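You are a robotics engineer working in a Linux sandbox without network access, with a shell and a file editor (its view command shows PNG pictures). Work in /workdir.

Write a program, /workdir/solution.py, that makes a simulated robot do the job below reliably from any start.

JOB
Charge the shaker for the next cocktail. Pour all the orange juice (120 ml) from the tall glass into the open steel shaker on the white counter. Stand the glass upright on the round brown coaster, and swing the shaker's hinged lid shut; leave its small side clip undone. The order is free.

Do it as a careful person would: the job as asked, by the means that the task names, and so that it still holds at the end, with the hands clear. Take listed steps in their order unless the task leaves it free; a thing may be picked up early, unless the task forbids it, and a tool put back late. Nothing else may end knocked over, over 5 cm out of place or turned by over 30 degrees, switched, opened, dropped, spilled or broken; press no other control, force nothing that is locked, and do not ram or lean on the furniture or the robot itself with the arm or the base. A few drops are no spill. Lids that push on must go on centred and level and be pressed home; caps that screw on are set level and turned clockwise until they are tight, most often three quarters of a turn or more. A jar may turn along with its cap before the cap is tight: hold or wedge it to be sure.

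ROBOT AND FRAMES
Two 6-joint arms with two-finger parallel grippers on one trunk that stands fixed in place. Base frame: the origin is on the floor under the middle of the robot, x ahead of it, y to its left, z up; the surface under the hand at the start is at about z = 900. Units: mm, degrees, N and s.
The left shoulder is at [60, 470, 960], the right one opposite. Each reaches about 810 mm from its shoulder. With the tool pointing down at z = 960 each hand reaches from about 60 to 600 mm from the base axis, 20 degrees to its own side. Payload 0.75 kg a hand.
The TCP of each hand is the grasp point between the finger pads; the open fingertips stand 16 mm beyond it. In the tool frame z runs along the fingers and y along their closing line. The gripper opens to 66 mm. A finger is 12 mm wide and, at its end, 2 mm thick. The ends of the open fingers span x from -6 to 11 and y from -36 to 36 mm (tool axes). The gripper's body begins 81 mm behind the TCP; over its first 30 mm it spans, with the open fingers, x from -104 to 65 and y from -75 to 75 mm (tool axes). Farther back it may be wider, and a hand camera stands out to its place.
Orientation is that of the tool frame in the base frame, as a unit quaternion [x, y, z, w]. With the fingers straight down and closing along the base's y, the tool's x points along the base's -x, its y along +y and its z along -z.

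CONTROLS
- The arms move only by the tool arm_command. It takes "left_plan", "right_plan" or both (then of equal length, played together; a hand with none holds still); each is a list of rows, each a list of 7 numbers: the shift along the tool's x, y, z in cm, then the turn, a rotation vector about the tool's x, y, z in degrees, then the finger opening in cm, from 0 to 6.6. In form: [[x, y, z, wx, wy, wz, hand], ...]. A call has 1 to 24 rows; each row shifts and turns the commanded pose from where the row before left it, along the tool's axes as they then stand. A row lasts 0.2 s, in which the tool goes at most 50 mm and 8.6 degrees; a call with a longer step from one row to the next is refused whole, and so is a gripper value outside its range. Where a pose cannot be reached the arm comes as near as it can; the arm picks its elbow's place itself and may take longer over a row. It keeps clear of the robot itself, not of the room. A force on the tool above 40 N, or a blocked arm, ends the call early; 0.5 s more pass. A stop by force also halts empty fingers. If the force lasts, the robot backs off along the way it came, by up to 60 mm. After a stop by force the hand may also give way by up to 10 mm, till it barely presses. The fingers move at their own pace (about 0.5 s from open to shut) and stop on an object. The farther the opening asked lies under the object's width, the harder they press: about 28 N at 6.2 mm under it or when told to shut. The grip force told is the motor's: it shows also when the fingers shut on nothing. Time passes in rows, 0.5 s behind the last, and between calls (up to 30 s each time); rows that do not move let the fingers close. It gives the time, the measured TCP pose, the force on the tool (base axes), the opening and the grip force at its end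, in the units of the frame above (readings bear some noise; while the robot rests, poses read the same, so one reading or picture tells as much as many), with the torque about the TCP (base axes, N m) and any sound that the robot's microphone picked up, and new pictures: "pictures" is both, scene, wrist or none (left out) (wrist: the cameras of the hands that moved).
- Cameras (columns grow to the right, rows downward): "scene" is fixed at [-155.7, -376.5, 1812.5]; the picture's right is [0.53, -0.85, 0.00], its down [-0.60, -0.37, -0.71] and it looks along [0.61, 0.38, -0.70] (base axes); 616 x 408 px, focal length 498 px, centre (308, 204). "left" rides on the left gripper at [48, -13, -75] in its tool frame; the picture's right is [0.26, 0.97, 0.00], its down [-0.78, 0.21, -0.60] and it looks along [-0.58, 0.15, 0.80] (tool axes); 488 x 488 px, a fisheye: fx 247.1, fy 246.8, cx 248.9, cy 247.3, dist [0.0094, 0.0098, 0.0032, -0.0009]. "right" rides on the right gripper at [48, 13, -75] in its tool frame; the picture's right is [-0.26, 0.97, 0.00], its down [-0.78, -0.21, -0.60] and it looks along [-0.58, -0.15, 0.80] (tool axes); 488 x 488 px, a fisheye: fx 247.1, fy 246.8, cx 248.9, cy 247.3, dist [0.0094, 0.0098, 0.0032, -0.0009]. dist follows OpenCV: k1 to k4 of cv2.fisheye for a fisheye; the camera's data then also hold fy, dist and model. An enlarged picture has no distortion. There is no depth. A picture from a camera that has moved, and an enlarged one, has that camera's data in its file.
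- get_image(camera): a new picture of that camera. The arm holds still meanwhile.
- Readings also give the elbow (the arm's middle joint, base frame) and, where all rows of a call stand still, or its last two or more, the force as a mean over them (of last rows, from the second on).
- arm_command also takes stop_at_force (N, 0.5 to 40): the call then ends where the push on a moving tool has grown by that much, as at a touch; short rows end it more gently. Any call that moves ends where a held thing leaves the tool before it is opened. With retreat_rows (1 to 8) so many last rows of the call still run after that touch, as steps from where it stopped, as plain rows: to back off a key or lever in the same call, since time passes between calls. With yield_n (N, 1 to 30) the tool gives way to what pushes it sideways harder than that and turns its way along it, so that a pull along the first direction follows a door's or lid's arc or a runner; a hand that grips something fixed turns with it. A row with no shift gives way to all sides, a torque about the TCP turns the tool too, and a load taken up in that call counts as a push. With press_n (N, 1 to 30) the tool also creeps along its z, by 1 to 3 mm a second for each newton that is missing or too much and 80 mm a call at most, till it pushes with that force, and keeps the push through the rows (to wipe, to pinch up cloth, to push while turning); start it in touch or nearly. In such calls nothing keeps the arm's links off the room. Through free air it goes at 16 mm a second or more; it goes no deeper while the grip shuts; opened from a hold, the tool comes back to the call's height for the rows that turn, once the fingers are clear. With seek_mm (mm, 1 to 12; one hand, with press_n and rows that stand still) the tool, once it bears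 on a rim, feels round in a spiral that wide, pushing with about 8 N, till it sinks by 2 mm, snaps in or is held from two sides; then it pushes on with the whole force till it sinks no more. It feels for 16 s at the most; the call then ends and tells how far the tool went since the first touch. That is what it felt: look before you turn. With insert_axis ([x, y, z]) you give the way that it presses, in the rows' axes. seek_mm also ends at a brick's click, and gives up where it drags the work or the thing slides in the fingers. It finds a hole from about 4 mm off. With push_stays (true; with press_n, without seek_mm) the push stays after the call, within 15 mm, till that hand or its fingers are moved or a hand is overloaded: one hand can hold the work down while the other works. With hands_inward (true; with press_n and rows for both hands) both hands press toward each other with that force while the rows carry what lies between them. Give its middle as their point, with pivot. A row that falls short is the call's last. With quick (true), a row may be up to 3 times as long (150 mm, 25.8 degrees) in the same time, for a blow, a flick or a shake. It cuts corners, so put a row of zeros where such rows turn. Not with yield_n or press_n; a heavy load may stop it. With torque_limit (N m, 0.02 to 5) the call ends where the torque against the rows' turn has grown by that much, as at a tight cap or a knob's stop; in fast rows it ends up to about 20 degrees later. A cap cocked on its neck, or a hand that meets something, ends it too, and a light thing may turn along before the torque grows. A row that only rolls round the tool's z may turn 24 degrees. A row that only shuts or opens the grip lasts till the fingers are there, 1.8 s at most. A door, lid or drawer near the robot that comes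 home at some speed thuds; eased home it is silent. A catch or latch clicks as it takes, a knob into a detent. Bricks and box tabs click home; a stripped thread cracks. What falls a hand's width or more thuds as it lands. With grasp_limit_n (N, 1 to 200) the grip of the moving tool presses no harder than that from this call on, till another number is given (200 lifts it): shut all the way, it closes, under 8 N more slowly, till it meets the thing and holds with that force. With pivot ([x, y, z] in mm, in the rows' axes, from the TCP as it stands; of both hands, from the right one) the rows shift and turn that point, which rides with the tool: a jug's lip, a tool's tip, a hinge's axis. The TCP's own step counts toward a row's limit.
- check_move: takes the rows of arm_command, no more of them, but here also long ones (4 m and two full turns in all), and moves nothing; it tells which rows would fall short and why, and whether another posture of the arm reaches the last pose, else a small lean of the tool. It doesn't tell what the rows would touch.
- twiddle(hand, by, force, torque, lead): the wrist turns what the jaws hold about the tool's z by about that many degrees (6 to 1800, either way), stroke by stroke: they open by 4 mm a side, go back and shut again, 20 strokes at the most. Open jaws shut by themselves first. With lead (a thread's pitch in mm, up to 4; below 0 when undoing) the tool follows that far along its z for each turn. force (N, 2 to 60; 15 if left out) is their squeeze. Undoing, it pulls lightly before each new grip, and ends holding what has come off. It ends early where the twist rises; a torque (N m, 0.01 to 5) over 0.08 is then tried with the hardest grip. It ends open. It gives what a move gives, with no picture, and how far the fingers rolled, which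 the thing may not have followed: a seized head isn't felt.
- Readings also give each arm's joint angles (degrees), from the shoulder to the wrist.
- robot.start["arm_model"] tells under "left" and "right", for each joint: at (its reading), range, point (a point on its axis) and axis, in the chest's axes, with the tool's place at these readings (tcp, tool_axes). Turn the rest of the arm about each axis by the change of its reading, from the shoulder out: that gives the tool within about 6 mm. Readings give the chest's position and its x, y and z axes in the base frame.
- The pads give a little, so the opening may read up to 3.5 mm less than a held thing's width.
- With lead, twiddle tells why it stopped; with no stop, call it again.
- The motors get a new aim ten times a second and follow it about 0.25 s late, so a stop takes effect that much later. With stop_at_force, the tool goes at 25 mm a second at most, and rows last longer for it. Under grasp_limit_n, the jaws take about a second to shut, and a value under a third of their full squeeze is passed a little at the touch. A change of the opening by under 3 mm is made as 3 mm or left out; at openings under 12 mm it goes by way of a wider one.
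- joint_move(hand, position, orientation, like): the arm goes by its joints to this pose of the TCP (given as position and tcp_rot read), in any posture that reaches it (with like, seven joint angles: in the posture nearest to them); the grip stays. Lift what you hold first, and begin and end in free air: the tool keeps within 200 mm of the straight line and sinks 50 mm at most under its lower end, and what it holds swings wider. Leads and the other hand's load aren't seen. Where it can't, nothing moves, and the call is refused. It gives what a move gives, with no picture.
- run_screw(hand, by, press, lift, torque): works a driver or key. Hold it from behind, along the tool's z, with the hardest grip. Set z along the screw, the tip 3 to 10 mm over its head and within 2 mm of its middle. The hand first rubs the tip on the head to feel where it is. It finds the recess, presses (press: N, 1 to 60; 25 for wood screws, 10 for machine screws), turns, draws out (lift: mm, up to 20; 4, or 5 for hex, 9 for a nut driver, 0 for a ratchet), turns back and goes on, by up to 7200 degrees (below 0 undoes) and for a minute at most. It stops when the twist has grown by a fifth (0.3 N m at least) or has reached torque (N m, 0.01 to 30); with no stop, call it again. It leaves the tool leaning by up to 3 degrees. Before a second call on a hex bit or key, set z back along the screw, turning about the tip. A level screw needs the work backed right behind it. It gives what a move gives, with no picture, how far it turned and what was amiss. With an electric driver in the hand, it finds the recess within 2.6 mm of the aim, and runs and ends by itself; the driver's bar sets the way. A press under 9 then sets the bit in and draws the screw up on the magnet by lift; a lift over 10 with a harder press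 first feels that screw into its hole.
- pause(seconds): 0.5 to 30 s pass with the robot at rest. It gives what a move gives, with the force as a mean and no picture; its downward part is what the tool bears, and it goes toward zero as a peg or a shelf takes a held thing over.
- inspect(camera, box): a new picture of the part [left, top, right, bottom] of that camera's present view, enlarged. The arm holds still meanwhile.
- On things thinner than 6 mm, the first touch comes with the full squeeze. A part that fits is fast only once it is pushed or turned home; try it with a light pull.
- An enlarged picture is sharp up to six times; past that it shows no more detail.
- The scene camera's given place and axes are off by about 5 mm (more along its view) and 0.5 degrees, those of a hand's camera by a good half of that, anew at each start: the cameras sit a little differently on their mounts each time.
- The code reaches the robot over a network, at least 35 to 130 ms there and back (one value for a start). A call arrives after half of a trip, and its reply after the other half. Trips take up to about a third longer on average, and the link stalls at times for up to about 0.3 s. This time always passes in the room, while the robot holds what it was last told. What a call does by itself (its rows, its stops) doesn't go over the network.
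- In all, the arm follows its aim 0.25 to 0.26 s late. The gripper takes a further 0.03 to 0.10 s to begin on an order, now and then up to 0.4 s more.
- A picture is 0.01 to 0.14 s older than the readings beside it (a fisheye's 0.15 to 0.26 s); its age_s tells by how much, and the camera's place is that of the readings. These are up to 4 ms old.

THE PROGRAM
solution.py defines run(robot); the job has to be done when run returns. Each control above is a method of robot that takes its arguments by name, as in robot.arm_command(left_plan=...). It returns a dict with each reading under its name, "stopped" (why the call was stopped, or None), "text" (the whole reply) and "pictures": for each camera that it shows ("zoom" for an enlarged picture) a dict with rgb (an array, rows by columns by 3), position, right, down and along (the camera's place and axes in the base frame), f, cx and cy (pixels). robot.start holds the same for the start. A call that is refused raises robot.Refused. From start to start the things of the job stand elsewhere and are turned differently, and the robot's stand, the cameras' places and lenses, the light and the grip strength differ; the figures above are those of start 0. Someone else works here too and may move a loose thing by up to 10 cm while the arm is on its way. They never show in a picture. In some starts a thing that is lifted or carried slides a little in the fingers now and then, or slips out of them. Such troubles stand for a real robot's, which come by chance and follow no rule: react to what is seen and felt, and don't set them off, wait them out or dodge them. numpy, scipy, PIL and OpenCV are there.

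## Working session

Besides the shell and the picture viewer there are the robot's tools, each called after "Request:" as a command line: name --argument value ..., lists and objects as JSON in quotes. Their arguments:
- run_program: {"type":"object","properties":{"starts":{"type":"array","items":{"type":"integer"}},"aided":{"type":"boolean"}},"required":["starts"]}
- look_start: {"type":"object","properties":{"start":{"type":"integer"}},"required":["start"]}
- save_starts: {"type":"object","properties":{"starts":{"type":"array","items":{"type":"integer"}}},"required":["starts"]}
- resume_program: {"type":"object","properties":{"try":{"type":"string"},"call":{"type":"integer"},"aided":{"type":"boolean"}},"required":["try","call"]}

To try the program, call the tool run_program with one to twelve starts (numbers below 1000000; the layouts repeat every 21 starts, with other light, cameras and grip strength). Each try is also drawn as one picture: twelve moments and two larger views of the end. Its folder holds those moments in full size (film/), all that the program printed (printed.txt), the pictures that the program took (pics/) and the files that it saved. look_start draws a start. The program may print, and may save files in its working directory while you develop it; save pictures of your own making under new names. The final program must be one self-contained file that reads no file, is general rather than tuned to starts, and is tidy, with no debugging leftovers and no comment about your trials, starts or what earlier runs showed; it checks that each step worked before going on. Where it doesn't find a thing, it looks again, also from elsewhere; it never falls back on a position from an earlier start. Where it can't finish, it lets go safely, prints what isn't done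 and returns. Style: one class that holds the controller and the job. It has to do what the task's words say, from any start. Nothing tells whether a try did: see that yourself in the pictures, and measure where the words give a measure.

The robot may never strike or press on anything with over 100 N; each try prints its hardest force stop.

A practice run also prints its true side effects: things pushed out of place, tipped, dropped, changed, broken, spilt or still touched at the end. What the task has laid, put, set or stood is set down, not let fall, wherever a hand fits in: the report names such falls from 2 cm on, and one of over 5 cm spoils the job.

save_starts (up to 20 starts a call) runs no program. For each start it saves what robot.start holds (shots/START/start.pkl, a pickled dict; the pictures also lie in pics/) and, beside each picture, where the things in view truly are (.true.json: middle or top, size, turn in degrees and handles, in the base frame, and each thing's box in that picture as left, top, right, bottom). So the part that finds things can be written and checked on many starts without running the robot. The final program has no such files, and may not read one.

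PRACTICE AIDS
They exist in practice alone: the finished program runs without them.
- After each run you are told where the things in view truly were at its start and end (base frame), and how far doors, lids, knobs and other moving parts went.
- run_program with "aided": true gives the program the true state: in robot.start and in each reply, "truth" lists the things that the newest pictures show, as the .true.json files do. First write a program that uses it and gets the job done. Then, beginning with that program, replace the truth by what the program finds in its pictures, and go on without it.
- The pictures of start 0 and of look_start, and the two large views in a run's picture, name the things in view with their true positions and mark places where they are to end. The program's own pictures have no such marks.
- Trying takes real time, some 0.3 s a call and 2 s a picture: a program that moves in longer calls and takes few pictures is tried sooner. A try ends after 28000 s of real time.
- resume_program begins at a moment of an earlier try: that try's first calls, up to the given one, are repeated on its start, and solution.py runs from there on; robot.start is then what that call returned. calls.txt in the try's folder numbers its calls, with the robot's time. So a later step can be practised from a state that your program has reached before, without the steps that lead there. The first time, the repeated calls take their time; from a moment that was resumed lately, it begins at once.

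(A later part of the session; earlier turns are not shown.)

```bash
cd /workdir/dev; cat p4_motion.py p5_job.py p9_dev.py
```

```text
    # ---------------------------------------------------------------- moving the arms

    def note(self, reply):
        """Take in a reply's readings. The further an arm has moved, the less its known error can be trusted."""
        for hand in HANDS:
            if hand + "_position" in reply:
                travel = np.abs(self.joints_of(reply, hand) - self.joints_of(self.readings[hand], hand)).max()
                self.cover[BLOCK[hand], BLOCK[hand]] += np.diag(DRIFT) ** 2 * min(travel / 40.0, 1.0)
                self.readings[hand] = reply
        return reply

    def call(self, hand, method, /, **arguments):
        """One moving call. A stop, or a glass that has left the fingers, is a setback."""
        reply = self.note(method(**arguments))
        self.clicked = self.clicked or "click" in (reply.get("heard") or "")
        if reply["stopped"]:
            self.command[hand], self.lag[hand] = self.tool_of(reply, hand), np.zeros(6)
        if self.holder == hand and reply[hand + "_width"] < 10.0 * GRIP + 2.5:
            self.let_go()
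            self.known.discard("glass")
            raise RuntimeError("the glass slipped out of the fingers")
        if reply["stopped"]:
            raise RuntimeError(f"the {hand} arm was stopped: {reply['stopped']}")
        return reply

    def let_go(self):
        """From now on the glass is taken to stand by itself, under where it was held."""
        foot = self.place_of("glass")[:3, 3]
        self.holder = None
        self.forget("glass", [*foot, 0.0, 0.0, 0.0], [4.0, 4.0, 4.0, 2.0, 2.0, 0.1])

    def aim_for(self, hand, joints, motion):
        """The pose to command for true joint angles, allowing for the soft joints' sag and their friction."""
        reach = np.linalg.norm((self.forward(hand, joints)[..., :3, 3] - SHOULDER[hand])[..., :2], axis=-1, keepdims=True)
        load = (self.holder == hand) * (1.0 if self.juice else 0.65)
        sag, friction = (np.array(base) + reach / 600.0 * np.array(slope) for base, slope in (SAG, FRICTION))
        give = sag + load * reach / 600.0 * np.array(LOAD_SAG) + friction * np.clip(motion / 0.15, -1.0, 1.0)
        return self.forward(hand, joints - self.state[BLOCK[hand]] + give + self.lag[hand])

    def swing(self, hand, joints, splits=4):
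        """Go by the joints to these true angles; in halves, if the robot refuses the whole way."""
        self.lag[hand] = np.zeros(6)
        aim = self.aim_for(hand, joints, joints - self.joints(hand))
        try:
            self.call(hand, self.robot.joint_move, hand=hand, position=aim[:3, 3].tolist(),
                      orientation=Rotation.from_matrix(aim[:3, :3]).as_quat().tolist(),
                      like=np.insert((joints - self.state[BLOCK[hand]]) * JOINT_SIGN[hand], 2, 0.0).tolist())
            self.command[hand] = aim
        except self.robot.Refused as refusal:
            if not splits:
                raise RuntimeError(f"the {hand} arm cannot get there: {refusal}") from refusal
            self.swing(hand, (self.joints(hand) + joints) / 2.0, splits - 1)
            self.swing(hand, joints, splits - 1)

    def travel(self, hand, joints):
        for stop in self.route(hand, joints):
            self.swing(hand, stop)

    def park(self, hand):
        if np.abs(self.joints_of(self.readings[hand], hand) - self.home[hand]).max() > 8.0:
            self.travel(hand, self.home[hand] + self.state[BLOCK[hand]])

    def joints_for(self, hand, poses):
        """Joints for tool poses, with the wrist bent the way that it is now."""
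        joints = self.inverse(hand, np.asarray(poses), 1 if self.joints(hand)[4] > 0 else -1)
        if not np.isfinite(joints).all():
            raise RuntimeError(f"out of the {hand} arm's reach")
        return joints

    def follow(self, hand, poses, speed=90.0, turn_speed=30.0):
        """Take the tool through these true poses, easing in and out. Speeds are in mm and degrees a second."""
        joints = np.vstack([self.joints(hand), self.joints_for(hand, np.reshape(poses, (-1, 4, 4)))])
        legs = np.stack([joints[:-1], joints[1:]], 1)
        aims = self.aim_for(hand, legs, np.diff(legs, axis=1)).reshape(-1, 4, 4)
        aims = np.concatenate([[self.command[hand]], aims])
        steps = np.linalg.inv(aims[:-1]) @ aims[1:]
        turns = self.spin_of(steps[:, :3, :3])
        times = np.maximum(np.linalg.norm(steps[:, :3, 3], axis=1) / speed, np.linalg.norm(turns, axis=1) / turn_speed)
        times = np.concatenate([[0.0], np.cumsum(times + 1e-6)])
        count = int(np.ceil(times[-1] / 0.2)) + 1
        pace = np.minimum(np.minimum(np.arange(count), np.arange(count)[::-1]) + 1.0, 2.0)
        moments = np.interp(np.cumsum(pace) / pace.sum() * times[-1], times, np.arange(len(aims)))
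        index = np.minimum(moments.astype(int), len(steps) - 1)
        part = (moments - index)[:, None]
        aims = aims[index] @ self.pose(part * steps[index, :3, 3], self.spin(part * turns[index]))
        for batch in np.array_split(aims, int(np.ceil(count / 24))):
            steps = np.linalg.inv(np.concatenate([[self.command[hand]], batch[:-1]])) @ batch
            rows = np.column_stack([steps[:, :3, 3] / 10.0, self.spin_of(steps[:, :3, :3]), [self.opening[hand]] * len(batch)])
            self.command[hand] = batch[-1]
            self.call(hand, self.robot.arm_command, **{hand + "_plan": rows.tolist()})

    def settle(self, hand, pose, tolerance=3.0, tries=3):
        """The soft joints stop short of their aim: aim further by what is missing."""
        for _ in range(tries):
            if (np.abs((np.linalg.inv(pose) @ self.tool(hand))[:3, 3]) < tolerance).all():
                break
            self.lag[hand] = np.clip(self.lag[hand] + 0.8 * (self.joints_for(hand, pose) - self.joints(hand)), -2.0, 2.0)
            self.follow(hand, pose)

    def hold_still(self, hand, rows=1, **options):
        plan = [[0.0] * 6 + [self.opening[hand]]] * rows
        return self.call(hand, self.robot.arm_command, **{hand + "_plan": plan}, **options)

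    def set_fingers(self, hand, opening):
        if opening != self.opening[hand]:
            self.opening[hand] = opening
            self.hold_still(hand, 3)

    # ---------------------------------------------------------------- finding the things

    def look(self, camera):
        reply = self.note(self.robot.get_image(camera=camera))
        return self.make_view(camera, reply["pictures"][camera])

    def enlarge(self, camera, centre, extent):
        """An enlarged picture of what lies within `extent` of a point."""
        view = self.blank_view(camera)
        whole = view["picture"]
        point = self.carry(np.linalg.inv(self.camera_pose(view, self.state)), np.array([centre]))[0]
        size = np.array(whole["rgb"].shape[1::-1])
        half = max(whole["f"] * extent / np.linalg.norm(point), 34.0)
        if half > 0.3 * size[1]:
            return self.look(camera)
        pixel = np.clip(self.project(whole, point), half, size - half)
        reply = self.robot.inspect(camera=camera, box=[int(value) for value in (*(pixel - half), *(pixel + half))])
        return self.make_view(camera, reply["pictures"]["zoom"])

    def close_up(self, camera, name, margin=0.0):
        centre = self.carry(self.place_of(name), np.array([UP * CENTRE[name]]))[0]
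        return self.enlarge(camera, centre, EXTENT[name] + margin)

    def cameras_on(self, name):
        """The cameras that should show a good part of a thing, the best first."""
        shares = {}
        for camera in ("scene",) + HANDS:
            view = self.blank_view(camera)
            shares[camera] = self.visible_outline(name, view, self.seen_pose(name, view, self.state))[2]
        return sorted((camera for camera in shares if shares[camera] > 0.35), key=lambda camera: -round(shares[camera], 1))

    def find(self, name, views):
        """Search whole pictures for a thing, and examine the likeliest places enlarged."""
        self.known.discard(name)
        guesses = [(guess, view["camera"]) for view in views
                   for guess in self.candidates(name, view, SEARCH_LOW, SEARCH_HIGH, 3)]
        best, seen = {"mark": 0.0}, []
        for guess, camera in sorted(guesses, key=lambda pair: -pair[0][6] * (1.3 if pair[1] == "scene" else 1.0)):
            foot = np.array(guess[:3])
            if any(camera == other and np.linalg.norm(foot - place) < 30.0 for other, place in seen):
                continue
            if any(np.linalg.norm(foot - self.place_of(other)[:3, 3]) < 50.0 for other in self.known & {"shaker"}):
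                continue
            seen.append((camera, foot))
            result = self.match(name, self.enlarge(camera, foot + UP * CENTRE[name], EXTENT[name] + 20.0), foot, 40.0)
            if result["share"] > 0.5 and result["mark"] > best["mark"]:
                best = result
            if best["mark"] > SURE_MARK[name] or len(seen) == 5:
                break
        if best["mark"] > LEAST_MARK[name]:
            self.accept(best)
            self.known.add(name)

    def check(self, name, cameras=None):
        """Look whether a thing is still where it was, and follow it if not. Tells how far it went, or None if unseen."""
        before = self.place_of(name)
        for camera in cameras or self.cameras_on(name):
            result = self.fit(name, self.close_up(camera, name))
            if result["mark"] < SURE_MARK[name] or result["surprise"] > 4.0:
                moved = self.match(name, self.close_up(camera, name, 110.0), before[:3, 3], 125.0)
                if moved["share"] > 0.45 and moved["mark"] > result["mark"] + 0.08:
                    result = moved
            if result["mark"] > LEAST_MARK[name] and result["share"] > 0.3:
                self.accept(result)
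                after = self.place_of(name)
                turned = np.linalg.norm(after[:3, 1] - before[:3, 1]) if name == "shaker" else 0.0
                return np.linalg.norm(after[:3, 3] - before[:3, 3]) + SHAKER_RADIUS * turned
        return None

    def survey(self):
        views = [self.make_view(camera, self.robot.start["pictures"][camera]) for camera in ("scene",) + HANDS]
        for view in views[1:]:
            self.accept(self.fit("fingers", view))
        for name in ("shaker", "glass", "coaster", "measure"):
            self.find(name, views)

    # ---------------------------------------------------------------- handling the glass

    def check_grip(self):
        """See how the glass sits in the fingers: it may have slid or swung."""
        self.grip = self.grip_now()
        self.forget("glass", np.zeros(6), [6.0, 1.5, 8.0, 1.5, 4.0, 0.1])
        result = self.fit("glass", self.look(self.holder))
        if result["mark"] > 0.4:
            self.accept(result)

    def take_glass(self, plan):
        hand, grip, bearing = plan["hand"], plan["grip"], plan["bearing"]
        foot = self.place_of("glass")[:3, 3]

        def pose(back, up=0.0):
            return self.stand_path(foot, grip, bearing, [(back, up)])[0]

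        self.park(HANDS[hand == "left"])
        self.set_fingers(hand, OPEN)
        self.travel(hand, plan["joints"][0])
        back = APPROACH
        try:
            for back, up, tolerance in ((APPROACH, 30.0, 60.0), (72.0, 0.0, 6.0), (42.0, 0.0, 1.0), (22.0, 0.0, 0.9)):
                for _ in range(4):
                    self.follow(hand, pose(back, up), 60.0)
                    self.settle(hand, pose(back, up), np.array([4.0, 0.7 * tolerance, 4.0]) if tolerance < 9 else 8.0)
                    moved = self.check("glass", [hand])
                    if moved is None or moved > 25.0:
                        raise RuntimeError("the glass is not where it was")
                    foot = self.place_of("glass")[:3, 3]
                    if abs((np.linalg.inv(self.tool(hand)) @ pose(0.0))[1, 3]) < tolerance:
                        break
            self.follow(hand, pose(0.0), 40.0)
            self.set_fingers(hand, GRIP)
            if abs(self.readings[hand][hand + "_width"] - 2.0 * GLASS_RADIUS + 2.5) > 4.0:
                raise RuntimeError("the fingers missed the glass")
        except RuntimeError:
            self.set_fingers(hand, OPEN)
            self.follow(hand, [pose(back), pose(APPROACH)], 50.0)
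            raise
        self.glass_stood = foot
        self.grip, self.holder = np.linalg.inv(self.tool(hand)) @ self.place_of("glass"), hand
        self.forget("glass", np.zeros(6))
        self.follow(hand, pose(0.0, 70.0), 70.0)
        self.check_grip()

    def lower_glass(self, foot, bearing):
        """Lower the held glass onto a place until it stops sinking, let go and draw back."""
        hand, grip, up = self.holder, self.grip_now(), 45.0

        def pose(back, up):
            return self.stand_path(foot, grip, bearing, [(back, up)])[0]

        def height():
            return self.place_of("glass")[2, 3] - foot[2]

        self.follow(hand, pose(0.0, up))
        self.settle(hand, pose(0.0, up))
        for _ in range(16):
            before = height()
            step = np.clip(before - 7.0, 3.5, 30.0)
            up -= step
            self.follow(hand, pose(0.0, up), 35.0)
            if height() < 9.0 and before - height() < 0.35 * step or height() < -9.0:
                break
        else:
            self.follow(hand, pose(0.0, 60.0))
            raise RuntimeError("the glass did not come down")
        self.let_go()
        self.state[BLOCK["glass"]][2] = foot[2]
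        self.set_fingers(hand, OPEN)
        self.follow(hand, [pose(0.0, up + 3.0), pose(30.0, up + 3.0), pose(RETREAT, up + 15.0)], 45.0)

    def hold_for(self, cost_of):
        """Get the glass into the hand and grip that suit a step best; by way of the other hand where needed."""
        foot, choices = self.place_of("glass")[:3, 3], []
        for hand in HANDS:
            for grip in map(self.grip_for, GRIP_PITCHES):
                take = RELAY_COST if self.holder else self.plan_stand(hand, foot, grip, APPROACH)["cost"]
                choices.append((min(take, RELAY_COST) + cost_of(hand, grip), take >= RELAY_COST, hand, grip))
        cost, relayed, hand, grip = min(choices, key=lambda choice: choice[0])
        if not np.isfinite(cost):
            raise RuntimeError("neither arm gets there")
        if self.holder and cost_of(self.holder, self.grip_now()) <= cost + 6.0:
            return
        if relayed and not self.holder:
            self.take_glass(self.feasible(self.plan_stand(giver, foot, self.grip_for(pitch), APPROACH)
                                          for giver in HANDS for pitch in GRIP_PITCHES))
        if relayed:
            plan = self.feasible([self.plan_relay(hand, grip)])
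            self.travel(self.holder, plan["joints"][-1])
            self.check_grip()
            self.lower_glass(plan["foot"], plan["bearing"])
            self.check("glass", [plan["hand"]])
        self.take_glass(self.feasible([self.plan_stand(hand, self.place_of("glass")[:3, 3], grip, APPROACH)]))

    @staticmethod
    def feasible(plans):
        plan = min(plans, key=lambda plan: plan["cost"])
        if not np.isfinite(plan["cost"]):
            raise RuntimeError("there is no room or reach for it")
        return plan

    # ---------------------------------------------------------------- the job

    def coaster_top(self):
        return self.place_of("coaster")[:3, 3] + UP * COASTER_HEIGHT

    def plan_coaster(self, hand, grip):
        return self.plan_stand(hand, self.coaster_top(), grip, RETREAT)

    def unmoved(self, name):
        moved = self.check(name)
        if moved is None or moved > 15.0:
            raise RuntimeError(f"the {name} is not where it was")

    def pour_juice(self):
        self.hold_for(lambda hand, grip: self.plan_pour(hand, grip)["cost"]
                      + min(self.plan_coaster(hand, grip)["cost"], RELAY_COST))
        hand = self.holder
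        self.check("shaker")
        plan = self.feasible([self.plan_pour(hand, self.grip_now())])

        def path(first, last):
            tilts = np.linspace(first, last, int(abs(last - first) / 5.0) + 2)[1:]
            return self.pour_path(self.grip_now(), plan["bearing"], plan["side"], plan["offset"], tilts)

        self.travel(hand, plan["joints"][0])
        self.unmoved("shaker")
        self.check_grip()
        tilt = 0.0
        for goal, turn_speed in ((0.0, 30.0), (30.0, 25.0), (56.0, 20.0), (78.0, 8.0), (96.0, 7.0), (POUR[-1, 0], 12.0)):
            poses = path(tilt, goal)
            self.follow(hand, poses, 60.0, turn_speed)
            self.settle(hand, poses[-1], 5.0, 2)
            tilt = goal
        self.hold_still(hand, 15)
        self.juice = False
        self.follow(hand, path(tilt, 0.0), 70.0, 30.0)
        self.check_grip()

    def stand_glass(self):
        self.check("coaster")
        self.hold_for(lambda hand, grip: self.plan_coaster(hand, grip)["cost"])
        hand = self.holder
        plan = self.feasible([self.plan_coaster(hand, self.grip_now())])
        self.travel(hand, plan["joints"][-1])
        moved = self.check("coaster")
        if moved and moved > 15.0:
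            raise RuntimeError("the coaster is not where it was")
        self.check_grip()
        self.lower_glass(self.coaster_top(), plan["bearing"])
        self.check("glass", [hand])

    def shut_lid(self):
        self.check("shaker")
        plan = self.feasible(map(self.plan_lid, HANDS))
        hand = plan["hand"]
        self.park(HANDS[hand == "left"])
        self.travel(hand, plan["joints"][0])
        self.set_fingers(hand, SHUT)
        self.unmoved("shaker")

        def path(angles, away=0.0, lift=0.0):
            return self.lid_path(plan["axes"], plan["stroke"], np.array(angles, float), away, lift)

        self.settle(hand, path([self.lid], 1.0)[0])
        self.check("shaker", [hand])
        self.clicked = False
        self.follow(hand, path([self.lid], 0.3), 40.0)
        for a,b in ((self.lid,85),(85,70),(70,55),(55,35),(35,15)):
            self.follow(hand, path(np.linspace(a, b, 3)), 45.0); self.look("scene")
        for depth in range(0, 24, 4):
            if self.clicked:
                break
            self.follow(hand, path([0.0], lift=6.0 - depth), 20.0)
        self.lid = 0.0
        self.follow(hand, path([0.0], lift=45.0), 60.0)
        self.set_fingers(hand, OPEN)

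    def run(self):
        self.survey()
        for step in (self.pour_juice, self.stand_glass, self.shut_lid):
            for _ in range(3):
                try:
                    step()
                    break
                except RuntimeError as setback:
                    print(setback)
        for hand in HANDS:
            self.park(hand)
        self.check("shaker")
        self.check("glass")


def run(robot):
    ShakerJob(robot).run()


import pickle, time, traceback
NM={'glass':'tall glass','coaster':'coaster','shaker':'shaker','measure':'spirit measure','lid':'lid','clip':'clip'}
class Spy:
    def __init__(s,r): s.r=r; s.start=r.start; s.Refused=r.Refused; s.T={}; s.n=0; s.t=0; s.job=None; s.out=open('dev.txt','w'); s.calls=[]; s.see(r.start)
    def say(s,*a,loud=False):
        print('[%d %.0fs]'%(s.n,s.t),*a,file=s.out,flush=True)
        if loud: print('[%d]'%s.n,*a)
    def see(s,rep):
        s.t=rep.get('time',s.t)
        for t in rep.get('truth',None) or []:
            for k,v in NM.items():
                if t['name'].endswith(v):
                    o=s.T.get(k); s.T[k]=t; held=k=='glass' and s.job and s.job.holder
                    if o and not held and k not in('lid','clip') and (np.linalg.norm(np.subtract(o['centre'],t['centre']))>2.5 or abs(o['tilt']-t['tilt'])>2): s.say('TRUTH moved',k,o['centre'],t['centre'],'yaw',o['yaw'],t['yaw'],'tilt',t['tilt'])
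                    if o and k in('lid','clip') and abs(o['now']-t['now'])>.9: s.say('TRUTH',k,o['now'],t['now'])
    def __getattr__(s,name):
        f=getattr(s.r,name)
        def g(**k):
            try: rep=f(**k)
            except s.Refused as e: s.say('REFUSED',name,str(e)[:200],np.round(k.get('like',[])),loud=name!='joint_move'); raise
            s.n+=1; s.see(rep); s.calls.append((name,k,{a:b for a,b in rep.items() if a not in('pictures','text')}))
            if rep.get('stopped'): s.say('STOP',name,rep['stopped'],loud=True)
            for l in rep.get('text','').split('\n'):
                if l.startswith('sound') or 'heard' in l or 'microphone' in l or 'short' in l: s.say('TEXT',l[:200])
            return rep
        return g
class Dev(ShakerJob):
    def __init__(s,r): super().__init__(r); s.log=[]; s.depth=0; r.job=s
    def err(s,name,state):
        t=s.robot.T.get(name)
        if not t: return ''
        P=s.thing_pose(name,s.readings,state); c=s.carry(P,np.array([{'glass':[0,0,75.],'coaster':[0,0,3.],'shaker':[0,5,82.],'measure':[0,0,44.]}[name]]))[0]
        o='err %s'%np.round(c-t['centre']).astype(int)
        if name=='shaker': o+=' yaw %.0f'%((s.bearing(P[:3,0])-t['yaw']+180)%360-180)
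        if name=='glass': o+=' tilt %.0f/%.0f'%(np.degrees(np.arccos(min(P[2,2],1))),t['tilt'])
        return o
    def fit(s,name,view):
        if not s.depth: s.keep('fit',name,view)
        r=super().fit(name,view)
        if not s.depth: s.robot.say('  fit',name,view['camera'],'m %.2f sh %.2f su %.1f'%(r['mark'],r['share'],r['surprise']),s.err(name,r['state']))
        return r
    def keep(s,what,name,view,*a):
        if 'png' not in view: view['png']=dict(view['picture'],rgb=cv2.imencode('.png',view['picture']['rgb'])[1])
        s.log.append(dict(what=what,name=name,n=s.robot.n,camera=view['camera'],picture=view['png'],args=a,truth=dict(s.robot.T),
            job={k:(getattr(s,k).copy() if hasattr(getattr(s,k),'copy') else getattr(s,k)) for k in('state','cover','known','holder','grip','juice','lid')},
            readings={h:{a:b for a,b in view['readings'][h].items() if a.startswith(h)} for h in HANDS}))
    def match(s,name,view,c,reach):
        s.keep('match',name,view,c,reach); s.depth+=1; r=super().match(name,view,c,reach); s.depth-=1
        s.robot.say('  match',name,view['camera'],reach,'m %.2f sh %.2f'%(r['mark'],r['share']),s.err(name,r['state'])); return r
    def feasible(s,plans):
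        p=ShakerJob.feasible(plans); s.robot.say(' plan',{k:(round(float(v)) if not isinstance(v,str) else v) for k,v in p.items() if k in('hand','cost','gap','bearing','side','offset','lift')},p.get('stroke',np.zeros(10))[3:].astype(int)[[0,1,5]],p['joints'][0].round().astype(int),p['joints'][-1].round().astype(int)); return p
def traced(name):
    def g(s,*a,**k):
        s.robot.say(name,*[x for x in a if isinstance(x,str)])
        try: return getattr(ShakerJob,name)(s,*a,**k)
        except RuntimeError as e: s.robot.say('SETBACK in',name,e); raise
    return g
for n in 'survey find take_glass lower_glass pour_juice stand_glass shut_lid park travel'.split(): setattr(Dev,n,traced(n))
def run(robot):
    spy=Spy(robot); J=Dev(spy); t0=time.process_time()
    try: J.run()
    except Exception: spy.say(traceback.format_exc(),loud=True)
    spy.say('cpu %.0f'%(time.process_time()-t0))
    pickle.dump(dict(log=J.log,calls=spy.calls,start=robot.start),open('log.pkl','wb'))
```

```bash
cd /workdir; cat runs/011_start1/dev.txt | cut -c1-220; ls runs/011_start1; cat dev/calls.py
```

```text
[0 0s] survey
[0 0s]   fit fingers left m 0.98 sh 1.00 su 1.8 
[0 0s]   fit fingers right m 0.98 sh 1.00 su 1.9 
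[0 0s] find shaker
[1 0s]   match shaker scene 40.0 m 0.74 sh 1.00 err [ 5 -1  0] yaw 0
[1 0s] find glass
[2 0s]   match glass scene 40.0 m 0.76 sh 1.00 err [ 5 -3  0] tilt 0/0
[2 0s] find coaster
[3 0s]   match coaster scene 40.0 m 0.62 sh 1.00 err [10 -8  0]
[4 0s]   match coaster scene 40.0 m 0.18 sh 0.94 err [-161  195    0]
[5 0s]   match coaster left 40.0 m 0.38 sh 0.53 err [-184  177    0]
[6 0s]   match coaster scene 40.0 m 0.64 sh 1.00 err [  9 -10   0]
[7 0s]   match coaster left 40.0 m 0.46 sh 0.28 err [-157  152    0]
[7 0s] find measure
[8 0s]   match measure left 40.0 m 0.82 sh 1.00 err [-4  0  0]
[8 0s] pour_juice
[8 0s]  plan {'cost': 1, 'hand': 'right', 'gap': 21, 'bearing': 59} [0 0 0] [ 59  12 124   0 -42   0] [ 59  23  97   0 -25   0]
[8 0s] take_glass
[8 0s] park left
[8 0s] travel right
[12 14s]   fit glass right m 0.81 sh 1.00 su 1.2 err [ 5 -6  0] tilt 0/0
[14 16s]   fit glass right m 0.76 sh 1.00 su 1.1 err [ 4 -6  0] tilt 0/0
[18 19s]   fit glass right m 0.76 sh 1.00 su 0.5 err [ 4 -6  0] tilt 0/0
[20 21s]   fit glass right m 0.68 sh 1.00 su 1.2 err [ 5 -5  0] tilt 0/0
[24 26s]   fit glass right m 0.68 sh 0.88 su 0.3 err [ 4 -6 -1] tilt 0/0
[25 26s]   fit shaker scene m 0.77 sh 1.00 su 0.3 err [ 6 -6  0] yaw -0
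[25 26s]  plan {'cost': 15, 'hand': 'right', 'gap': 12, 'bearing': 77, 'side': -90, 'offset': -9} [0 0 0] [ 54  33  56  75  24 -77] [48 40 52 98 34 20]
[25 26s] travel right
[26 29s] REFUSED joint_move it found no way there; nothing moved [ 55.  33.   0.  56.  75.  23. -77.]
[29 31s]   fit shaker scene m 0.77 sh 1.00 su 0.2 err [ 6 -6  0] yaw -0
[30 31s]   fit glass right m 0.61 sh 0.88 su 0.8 err [ 5 -6 -2] tilt 1/1
[40 59s]   fit glass right m 0.51 sh 0.79 su 0.8 err [ 7 -5 -2] tilt 0/1
[40 59s] stand_glass
[41 59s]   fit coaster scene m 0.64 sh 1.00 su 0.4 err [ 7 -8  0]
[42 59s]   match coaster scene 125.0 m 0.62 sh 1.00 err [ 8 -8  0]
[42 59s]  plan {'cost': 0, 'hand': 'right', 'gap': 27, 'bearing': 33} [0 0 0] [ 33  12 122   0 -39   0] [ 33  18 103   0 -26   0]
[42 59s] travel right
[42 59s] REFUSED joint_move it found no way there; nothing moved [  64.   -4.    0.  107.  108.  -11. -105.]
[46 65s]   fit coaster scene m 0.44 sh 1.00 su 0.3 err [ 7 -8  0]
[47 65s]   match coaster scene 125.0 m 0.70 sh 0.50 err [-28 175   0]
[47 65s] SETBACK in stand_glass the coaster is not where it was
[47 65s] stand_glass
[48 65s]   fit coaster scene m 0.64 sh 0.50 su 0.6 err [-29 175   0]
[49 65s]   match coaster scene 125.0 m 0.87 sh 0.50 err [-26 176   0]
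[49 65s]  plan {'cost': 21, 'hand': 'right', 'gap': 9, 'bearing': 95} [0 0 0] [ 26  49  57 -89 -68  75] [ 33  56  35 -95 -62  91]
[49 65s] travel right
[51 71s] TRUTH moved shaker [501.0, 122.0, 982.0] [501.0, 128.0, 982.0] yaw -164.0 -161.0 tilt 0
[51 71s] TRUTH lid 95.0 78.9
[52 71s]   fit coaster scene m 0.05 sh 0.50 su 0.1 err [-26 176   0]
[53 71s]   match coaster scene 125.0 m 0.91 sh 0.45 err [-24 183   0]
[54 71s]   fit glass right m 0.53 sh 0.79 su 1.2 err [ 3 -8 -3] tilt 3/1
[54 71s] lower_glass
[55 72s] TRUTH moved shaker [501.0, 128.0, 982.0] [500.0, 135.0, 982.0] yaw -161.0 -159.0 tilt 0
[55 72s] TRUTH lid 78.9 77.8
[56 73s] TRUTH moved shaker [500.0, 135.0, 982.0] [498.0, 138.0, 982.0] yaw -159.0 -159.0 tilt 0
[62 82s] STOP arm_command stopped in row 6 (right hand): the force on the tool passed its limit at 40 N (the readings are from after the stop); the commanded pose is now the measured one
[62 82s] SETBACK in lower_glass the right arm was stopped: stopped in row 6 (right hand): the force on the tool passed its limit at 40 N (the readings are from after the stop); the commanded pose is now the measured one
[62 82s] SETBACK in stand_glass the right arm was stopped: stopped in row 6 (right hand): the force on the tool passed its limit at 40 N (the readings are from after the stop); the commanded pose is now the measured one
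[62 82s] stand_glass
[62 82s]  plan {'cost': 32, 'hand': 'right', 'gap': 4, 'bearing': 95} [0 0 0] [  27   50   53   86   67 -100] [ 33  60  24  78  64 -80]
[62 82s] travel right
[62 82s] REFUSED joint_move it found no way there; nothing moved [ 26.  35.   0.  61.  68.  53. -79.]
[62 82s] REFUSED joint_move it found no way there; nothing moved [ 30.  48.   0.  49. -14.  -4.   3.]
[63 84s] STOP joint_move stopped (right hand): the force on the tool passed its limit at 40 N (the readings are from after the stop); the commanded pose is now the measured one
[63 84s] SETBACK in travel the right arm was stopped: stopped (right hand): the force on the tool passed its limit at 40 N (the readings are from after the stop); the commanded pose is now the measured one
[63 84s] SETBACK in stand_glass the right arm was stopped: stopped (right hand): the force on the tool passed its limit at 40 N (the readings are from after the stop); the commanded pose is now the measured one
[63 84s] shut_lid
[64 84s]   fit shaker scene m 0.17 sh 1.00 su 0.5 err [ 11 -26   0] yaw -5
[65 84s]   match shaker scene 125.0 m 0.47 sh 1.00 err [ 8 -7  0] yaw 0
[65 84s]  plan {'cost': 9, 'hand': 'right', 'gap': 30} [ 26 -22  55] [ 35  28  71 -88 -39  83] [ 50  43  58 -78 -25  75]
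[65 84s] park left
[65 84s] travel right
[66 87s] STOP joint_move stopped (right hand): the force on the tool passed its limit at 40 N (the readings are from after the stop); the commanded pose is now the measured one
[66 87s] SETBACK in travel the right arm was stopped: stopped (right hand): the force on the tool passed its limit at 40 N (the readings are from after the stop); the commanded pose is now the measured one
[66 87s] SETBACK in shut_lid the right arm was stopped: stopped (right hand): the force on the tool passed its limit at 40 N (the readings are from after the stop); the commanded pose is now the measured one
[66 87s] shut_lid
[67 87s]   fit shaker scene m 0.45 sh 1.00 su 0.7 err [ 7 -7  0] yaw 0
[68 87s]   match shaker scene 125.0 m 0.45 sh 1.00 err [ 7 -7  0] yaw -0
[68 87s]  plan {'cost': 9, 'hand': 'right', 'gap': 30} [ 26 -22  55] [ 35  28  70 -88 -39  83] [ 50  43  58 -78 -25  75]
[68 87s] park left
[68 87s] travel right
[69 89s] STOP joint_move stopped (right hand): the force on the tool passed its limit at 40 N (the readings are from after the stop); the commanded pose is now the measured one
[69 89s] SETBACK in travel the right arm was stopped: stopped (right hand): the force on the tool passed its limit at 40 N (the readings are from after the stop); the commanded pose is now the measured one
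[69 89s] SETBACK in shut_lid the right arm was stopped: stopped (right hand): the force on the tool passed its limit at 40 N (the readings are from after the stop); the commanded pose is now the measured one
[69 89s] shut_lid
[70 89s]   fit shaker scene m 0.43 sh 1.00 su 0.4 err [ 7 -7  0] yaw 0
[71 89s]   match shaker scene 125.0 m 0.42 sh 1.00 err [ 7 -7  0] yaw 0
[71 89s]  plan {'cost': 9, 'hand': 'right', 'gap': 30} [ 26 -22  55] [ 35  28  70 -88 -39  83] [ 50  43  58 -78 -25  75]
[71 89s] park left
[71 89s] travel right
[72 91s] STOP joint_move stopped (right hand): the force on the tool passed its limit at 40 N (the readings are from after the stop); the commanded pose is now the measured one
[72 91s] SETBACK in travel the right arm was stopped: stopped (right hand): the force on the tool passed its limit at 40 N (the readings are from after the stop); the commanded pose is now the measured one
[72 91s] SETBACK in shut_lid the right arm was stopped: stopped (right hand): the force on the tool passed its limit at 40 N (the readings are from after the stop); the commanded pose is now the measured one
[72 91s] park left
[72 91s] park right
[72 91s] travel right
[72 91s] REFUSED joint_move it found no way there; nothing moved [ 34. -26.   0.  97. -37.  83.  40.]
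[72 91s] REFUSED joint_move it found no way there; nothing moved [ 33.  13.   0.  76. -64.  17.  61.]
[73 93s] STOP joint_move stopped (right hand): the force on the tool passed its limit at 40 N (the readings are from after the stop); the commanded pose is now the measured one
[73 93s] SETBACK in travel the right arm was stopped: stopped (right hand): the force on the tool passed its limit at 40 N (the readings are from after the stop); the commanded pose is now the measured one
[73 93s] SETBACK in park the right arm was stopped: stopped (right hand): the force on the tool passed its limit at 40 N (the readings are from after the stop); the commanded pose is now the measured one
[73 93s] Traceback (most recent call last):
  File "solution.py", line 767, in swing
    self.call(hand, self.robot.joint_move, hand=hand, position=aim[:3, 3].tolist(),
    ~~~~~~~~~^^^^^^^^^^^^^^^^^^^^^^^^^^^^^^^^^^^^^^^^^^^^^^^^^^^^^^^^^^^^^^^^^^^^^^
              orientation=Rotation.from_matrix(aim[:3, :3]).as_quat().tolist(),
              ^^^^^^^^^^^^^^^^^^^^^^^^^^^^^^^^^^^^^^^^^^^^^^^^^^^^^^^^^^^^^^^^^
              like=np.insert((joints - self.state[BLOCK[hand]]) * JOINT_SIGN[hand], 2, 0.0).tolist())
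              ^^^^^^^^^^^^^^^^^^^^^^^^^^^^^^^^^^^^^^^^^^^^^^^^^^^^^^^^^^^^^^^^^^^^^^^^^^^^^^^^^^^^^^^
  File "solution.py", line 736, in call
    reply = self.note(method(**arguments))
                      ~~~~~~^^^^^^^^^^^^^
  File "solution.py", line 1124, in g
    try: rep=f(**k)
             ~^^^^^
           ~~~~~~~~~~~~^^
Refused: it found no way there; nothing moved

During handling of the above exception, another exception occurred:

Traceback (most recent call last):
  File "solution.py", line 767, in swing
    self.call(hand, self.robot.joint_move, hand=hand, position=aim[:3, 3].tolist(),
    ~~~~~~~~~^^^^^^^^^^^^^^^^^^^^^^^^^^^^^^^^^^^^^^^^^^^^^^^^^^^^^^^^^^^^^^^^^^^^^^
  File "solution.py", line 736, in call
    reply = self.note(method(**arguments))
                      ~~~~~~^^^^^^^^^^^^^
  File "solution.py", line 1124, in g
    try: rep=f(**k)
             ~^^^^^
Refused: it found no way there; nothing moved

During handling of the above exception, another exception occurred:

Traceback (most recent call last):
  File "solution.py", line 1166, in run
    try: J.run()
         ~~~~~^^
  File "solution.py", line 1097, in run
    self.park(hand)
    ~~~~~~~~~^^^^^^
  File "solution.py", line 1160, in g
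    try: return getattr(ShakerJob,name)(s,*a,**k)
                ~~~~~~~~~~~~~~~~~~~~~~~^^^^^^^^^^
  File "solution.py", line 783, in park
    self.travel(hand, self.home[hand] + self.state[BLOCK[hand]])
    ~~~~~~~~~~~^^^^^^^^^^^^^^^^^^^^^^^^^^^^^^^^^^^^^^^^^^^^^^^^^
  File "solution.py", line 1160, in g
    try: return getattr(ShakerJob,name)(s,*a,**k)
                ~~~~~~~~~~~~~~~~~~~~~~~^^^^^^^^^^
  File "solution.py", line 779, in travel
    self.swing(hand, stop)
    ~~~~~~~~~~^^^^^^^^^^^^
  File "solution.py", line 774, in swing
    self.swing(hand, (self.joints(hand) + joints) / 2.0, splits - 1)
    ~~~~~~~~~~^^^^^^^^^^^^^^^^^^^^^^^^^^^^^^^^^^^^^^^^^^^^^^^^^^^^^^
  File "solution.py", line 774, in swing
    self.swing(hand, (self.joints(hand) + joints) / 2.0, splits - 1)
    ~~~~~~~~~~^^^^^^^^^^^^^^^^^^^^^^^^^^^^^^^^^^^^^^^^^^^^^^^^^^^^^^
  File "solution.py", line 767, in swing
    self.call(hand, self.robot.joint_move, hand=hand, position=aim[:3, 3].tolist(),
    ~~~~~~~~~^^^^^^^^^^^^^^^^^^^^^^^^^^^^^^^^^^^^^^^^^^^^^^^^^^^^^^^^^^^^^^^^^^^^^^
  File "solution.py", line 745, in call
    raise RuntimeError(f"the {hand} arm was stopped: {reply['stopped']}")
RuntimeError: the right arm was stopped: stopped (right hand): the force on the tool passed its limit at 40 N (the readings are from after the stop); the commanded pose is now the measured one

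[73 93s] cpu 15
calls.txt
dev.txt
film
film.png
log.pkl
pics
printed.txt
solution.py
import pickle,sys,numpy as np
C=pickle.load(open(f'/workdir/runs/{sys.argv[1]}/log.pkl','rb'))['calls']
for rng in sys.argv[2:]:
    a,b=map(int,rng.split('-'))
    for i in range(a,b+1):
        n,k,r=C[i-1]
        if n not in('arm_command','joint_move'): continue
        h=k.get('hand') or ('left' if 'left_plan' in k else 'right')
        I=lambda v:np.round(v).astype(int).tolist()
        g=[t for t in r.get('truth') or [] if 'glass' in t['name']]
        print(i,'%.1f'%r['time'],h[0],'J'+str(I(np.delete(k['like'],2))) if n=='joint_move' else 'rows%d'%len(k[h+'_plan']),'q',I(np.delete(r[h+'_joint angles'],2)),'p',I(r[h+'_position']),'F',I(r[h+'_contact_force']),'w',r[h+'_width'],'STOP' if r['stopped'] else '',r.get('heard') or '')
```

```bash
cd /workdir; cat runs/011_start3/dev.txt | cut -c1-220
```

```text
[0 0s] survey
[0 0s]   fit fingers left m 0.98 sh 1.00 su 2.3 
[0 0s]   fit fingers right m 0.98 sh 1.00 su 1.8 
[0 0s] find shaker
[1 0s]   match shaker scene 40.0 m 0.69 sh 1.00 err [-7 -1  0] yaw 0
[1 0s] find glass
[2 0s]   match glass scene 40.0 m 0.74 sh 1.00 err [-8 -3  0] tilt 0/0
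[2 0s] find coaster
[3 0s]   match coaster scene 40.0 m 0.90 sh 1.00 err [-2 -1 -1]
[3 0s] find measure
[4 0s]   match measure scene 40.0 m 0.65 sh 1.00 err [-6 -3  0]
[4 0s] pour_juice
[4 0s]  plan {'cost': 2, 'hand': 'left', 'gap': 21, 'bearing': -70} [0 0 0] [-59  17 117  17 -40 -12] [-61  28  88  22 -23 -20]
[4 0s] take_glass
[4 0s] park right
[4 0s] travel left
[8 13s]   fit glass left m 0.81 sh 1.00 su 1.0 err [-6 -5  0] tilt 0/0
[10 16s]   fit glass left m 0.78 sh 1.00 su 0.5 err [-6 -5  0] tilt 0/0
[13 18s]   fit glass left m 0.71 sh 1.00 su 1.3 err [-6 -4  0] tilt 0/0
[18 23s]   fit glass left m 0.73 sh 1.00 su 0.8 err [-6 -4  0] tilt 0/0
[20 25s]   fit glass left m 0.64 sh 1.00 su 0.5 err [-6 -4  0] tilt 0/0
[24 31s]   fit glass left m 0.60 sh 0.96 su 1.7 err [-6 -9 -3] tilt 2/1
[25 31s]   fit shaker scene m 0.68 sh 1.00 su 0.4 err [-6  0  0] yaw 0
[25 31s]  plan {'cost': 6, 'hand': 'left', 'gap': 26, 'bearing': -75, 'side': -65, 'offset': 0} [0 0 0] [-19  30  60 -81  56  85] [-40  16  78  36  17  85]
[25 31s] travel left
[26 34s] REFUSED joint_move it found no way there; nothing moved [ 19.  30.   0.  60.  78.  57. -85.]
[26 34s] REFUSED joint_move it found no way there; nothing moved [ 34.  19.   0.  66. -26.  15.  21.]
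[26 34s] REFUSED joint_move it found no way there; nothing moved [ 41.  13.   0.  69. -79.  -6.  74.]
[28 38s] REFUSED joint_move it found no way there; nothing moved [ 34.  19.   0.  66. -26.  15.  21.]
[30 40s] REFUSED joint_move it found no way there; nothing moved [ 19.  30.   0.  60.  78.  57. -85.]
[33 44s]   fit shaker scene m 0.71 sh 1.00 su 0.2 err [-7  0  0] yaw 0
[34 44s]   fit glass left m 0.53 sh 0.94 su 0.8 err [ -3 -11  -3] tilt 0/3
[43 70s]   fit glass left m 0.54 sh 0.80 su 1.7 err [-1 -8 -2] tilt 3/4
[43 70s] stand_glass
[44 70s]   fit coaster scene m 0.91 sh 1.00 su 1.3 err [-4 -2 -1]
[44 70s]  plan {'cost': 1, 'hand': 'left', 'gap': 22, 'bearing': -60} [0 0 0] [-60  13 121   0 -38   1] [-60  19 102   0 -25   1]
[44 70s] travel left
[44 70s] REFUSED joint_move it found no way there; nothing moved [  75.  -24.    0.  102.  136.  -35. -141.]
[45 73s] REFUSED joint_move it found no way there; nothing moved [  75.  -24.    0.  102.  136.  -35. -141.]
[49 79s]   fit glass left m 0.58 sh 0.80 su 0.8 err [-4 -5 -3] tilt 1/2
[49 79s] lower_glass
[59 94s]   fit glass left m 0.64 sh 1.00 su 1.5 err [ -1 -10   2] tilt 2/0
[59 94s]  plan {'cost': 13, 'hand': 'right', 'gap': 15, 'bearing': 120} [0 0 0] [  19   34   86 -100  -97   59] [ 32  29  87 -94 -86  65]
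[59 94s] take_glass
[59 94s] park left
[59 94s] travel left
[61 98s] travel right
[65 106s]   fit glass right m 0.53 sh 1.00 su 3.8 err [-1 -6  5] tilt 2/0
[66 106s]   match glass right 125.0 m 0.77 sh 0.49 err [105  -2   0] tilt 0/0
[67 108s] SETBACK in take_glass the glass is not where it was
[67 108s] SETBACK in stand_glass the glass is not where it was
[67 108s] stand_glass
[68 108s]   fit coaster scene m 0.87 sh 0.50 su 0.8 err [-3 -3 -1]
[68 108s]  plan {'cost': 1, 'hand': 'right', 'gap': 21, 'bearing': 52} [0 0 0] [ 40   7 133 -17 -46  11] [ 43  17 107 -18 -30  15]
[68 108s] take_glass
[68 108s] park left
[68 108s] travel right
[72 113s]   fit glass right m 0.32 sh 0.89 su 3.7 err [115  -5   0] tilt 0/0
[73 113s]   match glass right 125.0 m 0.46 sh 0.62 err [ 98 116   0] tilt 0/0
[74 116s] SETBACK in take_glass the glass is not where it was
[74 116s] SETBACK in stand_glass the glass is not where it was
[74 116s] stand_glass
[75 116s]   fit coaster scene m 0.92 sh 1.00 su 0.8 err [-3 -3 -1]
[75 116s] SETBACK in stand_glass there is no room or reach for it
[75 116s] shut_lid
[76 116s]   fit shaker scene m 0.67 sh 1.00 su 0.3 err [-4  0  1] yaw -0
[76 116s]  plan {'cost': 4, 'hand': 'left', 'gap': 28} [  0 -32  60] [-58  25  53  17  49 -20] [-38  16  82  -7  27   9]
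[76 116s] park right
[76 116s] travel right
[78 121s] travel left
[82 126s]   fit shaker scene m 0.65 sh 0.88 su 0.3 err [-4  0  1] yaw -0
[83 126s]   fit shaker left m 0.60 sh 0.41 su 1.5 err [-4 -1  1] yaw -0
[84 129s] TRUTH lid 95.0 92.4
[85 131s] TRUTH lid 92.4 73.1
[87 133s] TRUTH lid 73.1 60.9
[89 135s] TRUTH lid 60.8 47.5
[91 137s] TRUTH lid 47.4 27.3
[93 140s] TRUTH lid 27.2 8.8
[95 143s] TRUTH lid 8.7 -0.0
[95 143s] TEXT heard: click
[97 146s] park left
[97 146s] travel left
[99 150s] park right
[100 150s]   fit shaker scene m 0.64 sh 1.00 su 0.3 err [-4 -1  1] yaw -0
[101 150s]   fit glass scene m 0.50 sh 0.53 su 3.5 err [127 104   0] tilt 0/0
[102 150s]   match glass scene 125.0 m 0.79 sh 1.00 err [-4 -2  0] tilt 0/0
[102 150s] cpu 12
```

```bash
cd /workdir; cat runs/011_start8/dev.txt | cut -c1-200 | head -80
```

```text
[0 0s] survey
[0 0s]   fit fingers left m 0.97 sh 1.00 su 1.9 
[0 0s]   fit fingers right m 0.98 sh 1.00 su 0.9 
[0 0s] find shaker
[1 0s]   match shaker scene 40.0 m 0.48 sh 1.00 err [-119 -307    0] yaw 171
[2 0s]   match shaker scene 40.0 m 0.50 sh 1.00 err [-118 -313    0] yaw 171
[3 0s]   match shaker scene 40.0 m 0.72 sh 1.00 err [-2 -5  0] yaw 1
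[3 0s] find glass
[4 0s]   match glass scene 40.0 m 0.77 sh 1.00 err [-3 -5  0] tilt 0/0
[4 0s] find coaster
[5 0s]   match coaster scene 40.0 m 0.79 sh 1.00 err [ 1 -5  0]
[5 0s] find measure
[6 0s]   match measure scene 40.0 m 0.51 sh 0.79 err [-140 -408    0]
[7 0s]   match measure scene 40.0 m 0.40 sh 0.65 err [-2 -4  0]
[8 0s]   match measure scene 40.0 m 0.51 sh 0.80 err [-142 -402    0]
[9 0s]   match measure right 40.0 m 0.00 sh 0.00 err [-450 -282 -900]
[10 0s]   match measure right 40.0 m 0.00 sh 0.00 err [-450 -282 -900]
[10 0s] pour_juice
[10 0s]  plan {'cost': 14, 'hand': 'right', 'gap': 12, 'bearing': 105} [0 0 0] [   8    3  118   63   81 -121] [  26    0  113   67   70 -107]
[10 0s] take_glass
[10 0s] park left
[10 0s] travel right
[13 13s]   fit glass right m 0.86 sh 1.00 su 1.8 err [ 3 -5  0] tilt 0/0
[15 15s]   fit glass right m 0.83 sh 1.00 su 0.7 err [ 3 -4  0] tilt 0/0
[18 18s]   fit glass right m 0.85 sh 1.00 su 1.0 err [ 3 -4  0] tilt 0/0
[21 20s]   fit glass right m 0.85 sh 1.00 su 0.8 err [ 4 -4  0] tilt 0/0
[25 26s]   fit glass right m 0.86 sh 1.00 su 0.6 err [ 4 -4  1] tilt 2/1
[25 26s]  plan {'cost': 3, 'hand': 'right', 'gap': 32, 'bearing': 13} [0 0 0] [ 46  -4 129  84 -30 -66] [ 40   2 112 101 -24 -89]
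[25 26s] travel right
[26 28s] REFUSED joint_move it found no way there; nothing moved [ 39.   2.   0. 112. 104. -24. -87.]
[29 31s]   fit glass right m 0.55 sh 1.00 su 1.0 err [ 4 -3 -3] tilt 2/3
[29 31s] lower_glass
[39 45s]   fit glass right m 0.80 sh 1.00 su 0.8 err [ 3 -3 -1] tilt 1/0
[39 45s]  plan {'cost': 2, 'hand': 'right', 'gap': 19, 'bearing': 31} [0 0 0] [ 31  -5 149   0 -49   0] [ 31   5 125   0 -35   0]
[39 45s] take_glass
[39 45s] park left
[39 45s] travel right
[43 49s]   fit glass right m 0.77 sh 1.00 su 1.0 err [ 3 -3 -1] tilt 1/0
[45 51s]   fit glass right m 0.72 sh 1.00 su 0.5 err [ 3 -3 -1] tilt 1/0
[47 53s]   fit glass right m 0.70 sh 1.00 su 0.9 err [ 3 -3 -1] tilt 1/0
[49 54s]   fit glass right m 0.66 sh 1.00 su 1.0 err [ 3 -4 -1] tilt 1/0
[51 58s] TRUTH moved glass [496.0, -204.0, 975.0] [498.0, -206.0, 976.0] yaw -67.0 -66.0 tilt 2
[53 60s]   fit glass right m 0.56 sh 1.00 su 1.2 err [ 4 -2 -2] tilt 1/2
[54 60s]   fit shaker scene m 0.72 sh 1.00 su 0.4 err [ 4 -1  0] yaw 1
[54 60s]  plan {'cost': 7, 'hand': 'right', 'gap': 24, 'bearing': 52, 'side': -78, 'offset': 0} [0 0 0] [ 73  43  39 -59  25  59] [61 41 44 44 19 75]
[54 60s] travel right
[54 60s] REFUSED joint_move it found no way there; nothing moved [ 65.   4.   0.  84. -42.  18.  46.]
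[58 65s]   fit shaker scene m 0.73 sh 1.00 su 0.2 err [ 4 -1  0] yaw 1
[59 65s]   fit glass right m 0.70 sh 1.00 su 0.7 err [ 2 -2 -4] tilt 1/3
[62 70s] STOP arm_command stopped in row 3 (right hand): the force on the tool passed its limit at 40 N (the readings are from after the stop); the commanded pose is now the measured one
[62 70s] SETBACK in pour_juice the right arm was stopped: stopped in row 3 (right hand): the force on the tool passed its limit at 40 N (the readings are from after the stop); the commanded pose is no
[62 70s] pour_juice
[63 70s]   fit shaker scene m 0.73 sh 1.00 su 0.2 err [ 4 -2  0] yaw 1
[63 70s]  plan {'cost': 7, 'hand': 'right', 'gap': 25, 'bearing': 52, 'side': -78, 'offset': 0} [0 0 0] [ 73  43  39 -62  24  62] [61 41 43 39 19 80]
[63 70s] travel right
[65 72s]   fit shaker scene m 0.73 sh 1.00 su 0.1 err [ 4 -2  0] yaw 1
[66 72s]   fit glass right m 0.76 sh 1.00 su 2.0 err [ 0 -3 -2] tilt 2/1
[71 81s] STOP arm_command stopped in row 8 (right hand): the force on the tool passed its limit at 40 N (the readings are from after the stop); the commanded pose is now the measured one
[71 81s] SETBACK in pour_juice the right arm was stopped: stopped in row 8 (right hand): the force on the tool passed its limit at 40 N (the readings are from after the stop); the commanded pose is no
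[71 81s] pour_juice
[72 81s]   fit shaker scene m 0.73 sh 1.00 su 0.1 err [ 4 -2  0] yaw 1
[72 81s]  plan {'cost': 8, 'hand': 'right', 'gap': 24, 'bearing': 52, 'side': -78, 'offset': 0} [0 0 0] [ 73  43  41 -70  22  69] [62 42 42 29 19 89]
[72 81s] travel right
[74 83s]   fit shaker scene m 0.73 sh 1.00 su 0.1 err [ 4 -2  0] yaw 1
[75 83s]   fit glass right m 0.79 sh 1.00 su 0.3 err [ 0 -3 -3] tilt 1/2
[78 89s] STOP arm_command stopped in row 5 (right hand): the force on the tool passed its limit at 40 N (the readings are from after the stop); the commanded pose is now the measured one
[78 89s] SETBACK in pour_juice the right arm was stopped: stopped in row 5 (right hand): the force on the tool passed its limit at 40 N (the readings are from after the stop); the commanded pose is no
[78 89s] stand_glass
[79 89s]   fit coaster scene m 0.85 sh 1.00 su 1.2 err [ 6 -5 -1]
[79 89s]  plan {'cost': 2, 'hand': 'right', 'gap': 19, 'bearing': 17} [0 0 0] [ 17  14 122   0 -44   0] [ 17  20 103   0 -31   0]
[79 89s] travel right
[80 90s] TRUTH moved shaker [431.0, 165.0, 982.0] [436.0, 162.0, 982.0] yaw -81.0 -79.0 tilt 0
[80 90s] TRUTH lid 95.0 93.4
[80 90s] STOP joint_move stopped (right hand): the force on the tool passed its limit at 40 N (the readings are from after the stop); the commanded pose is now the measured one
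[80 90s] SETBACK in travel the right arm was stopped: stopped (right hand): the force on the tool passed its limit at 40 N (the readings are from after the stop); the commanded pose is now the measure
[80 90s] SETBACK in stand_glass the right arm was stopped: stopped (right hand): the force on the tool passed its limit at 40 N (the readings are from after the stop); the commanded pose is now the me
[80 90s] stand_glass
[81 90s]   fit coaster scene m 0.89 sh 1.00 su 1.0 err [ 7 -5 -1]
[81 90s]  plan {'cost': 2, 'hand': 'right', 'gap': 19, 'bearing': 17} [0 0 0] [ 17  15 122   0 -44   0] [ 17  20 103   0 -31   0]
[81 90s] travel right
```

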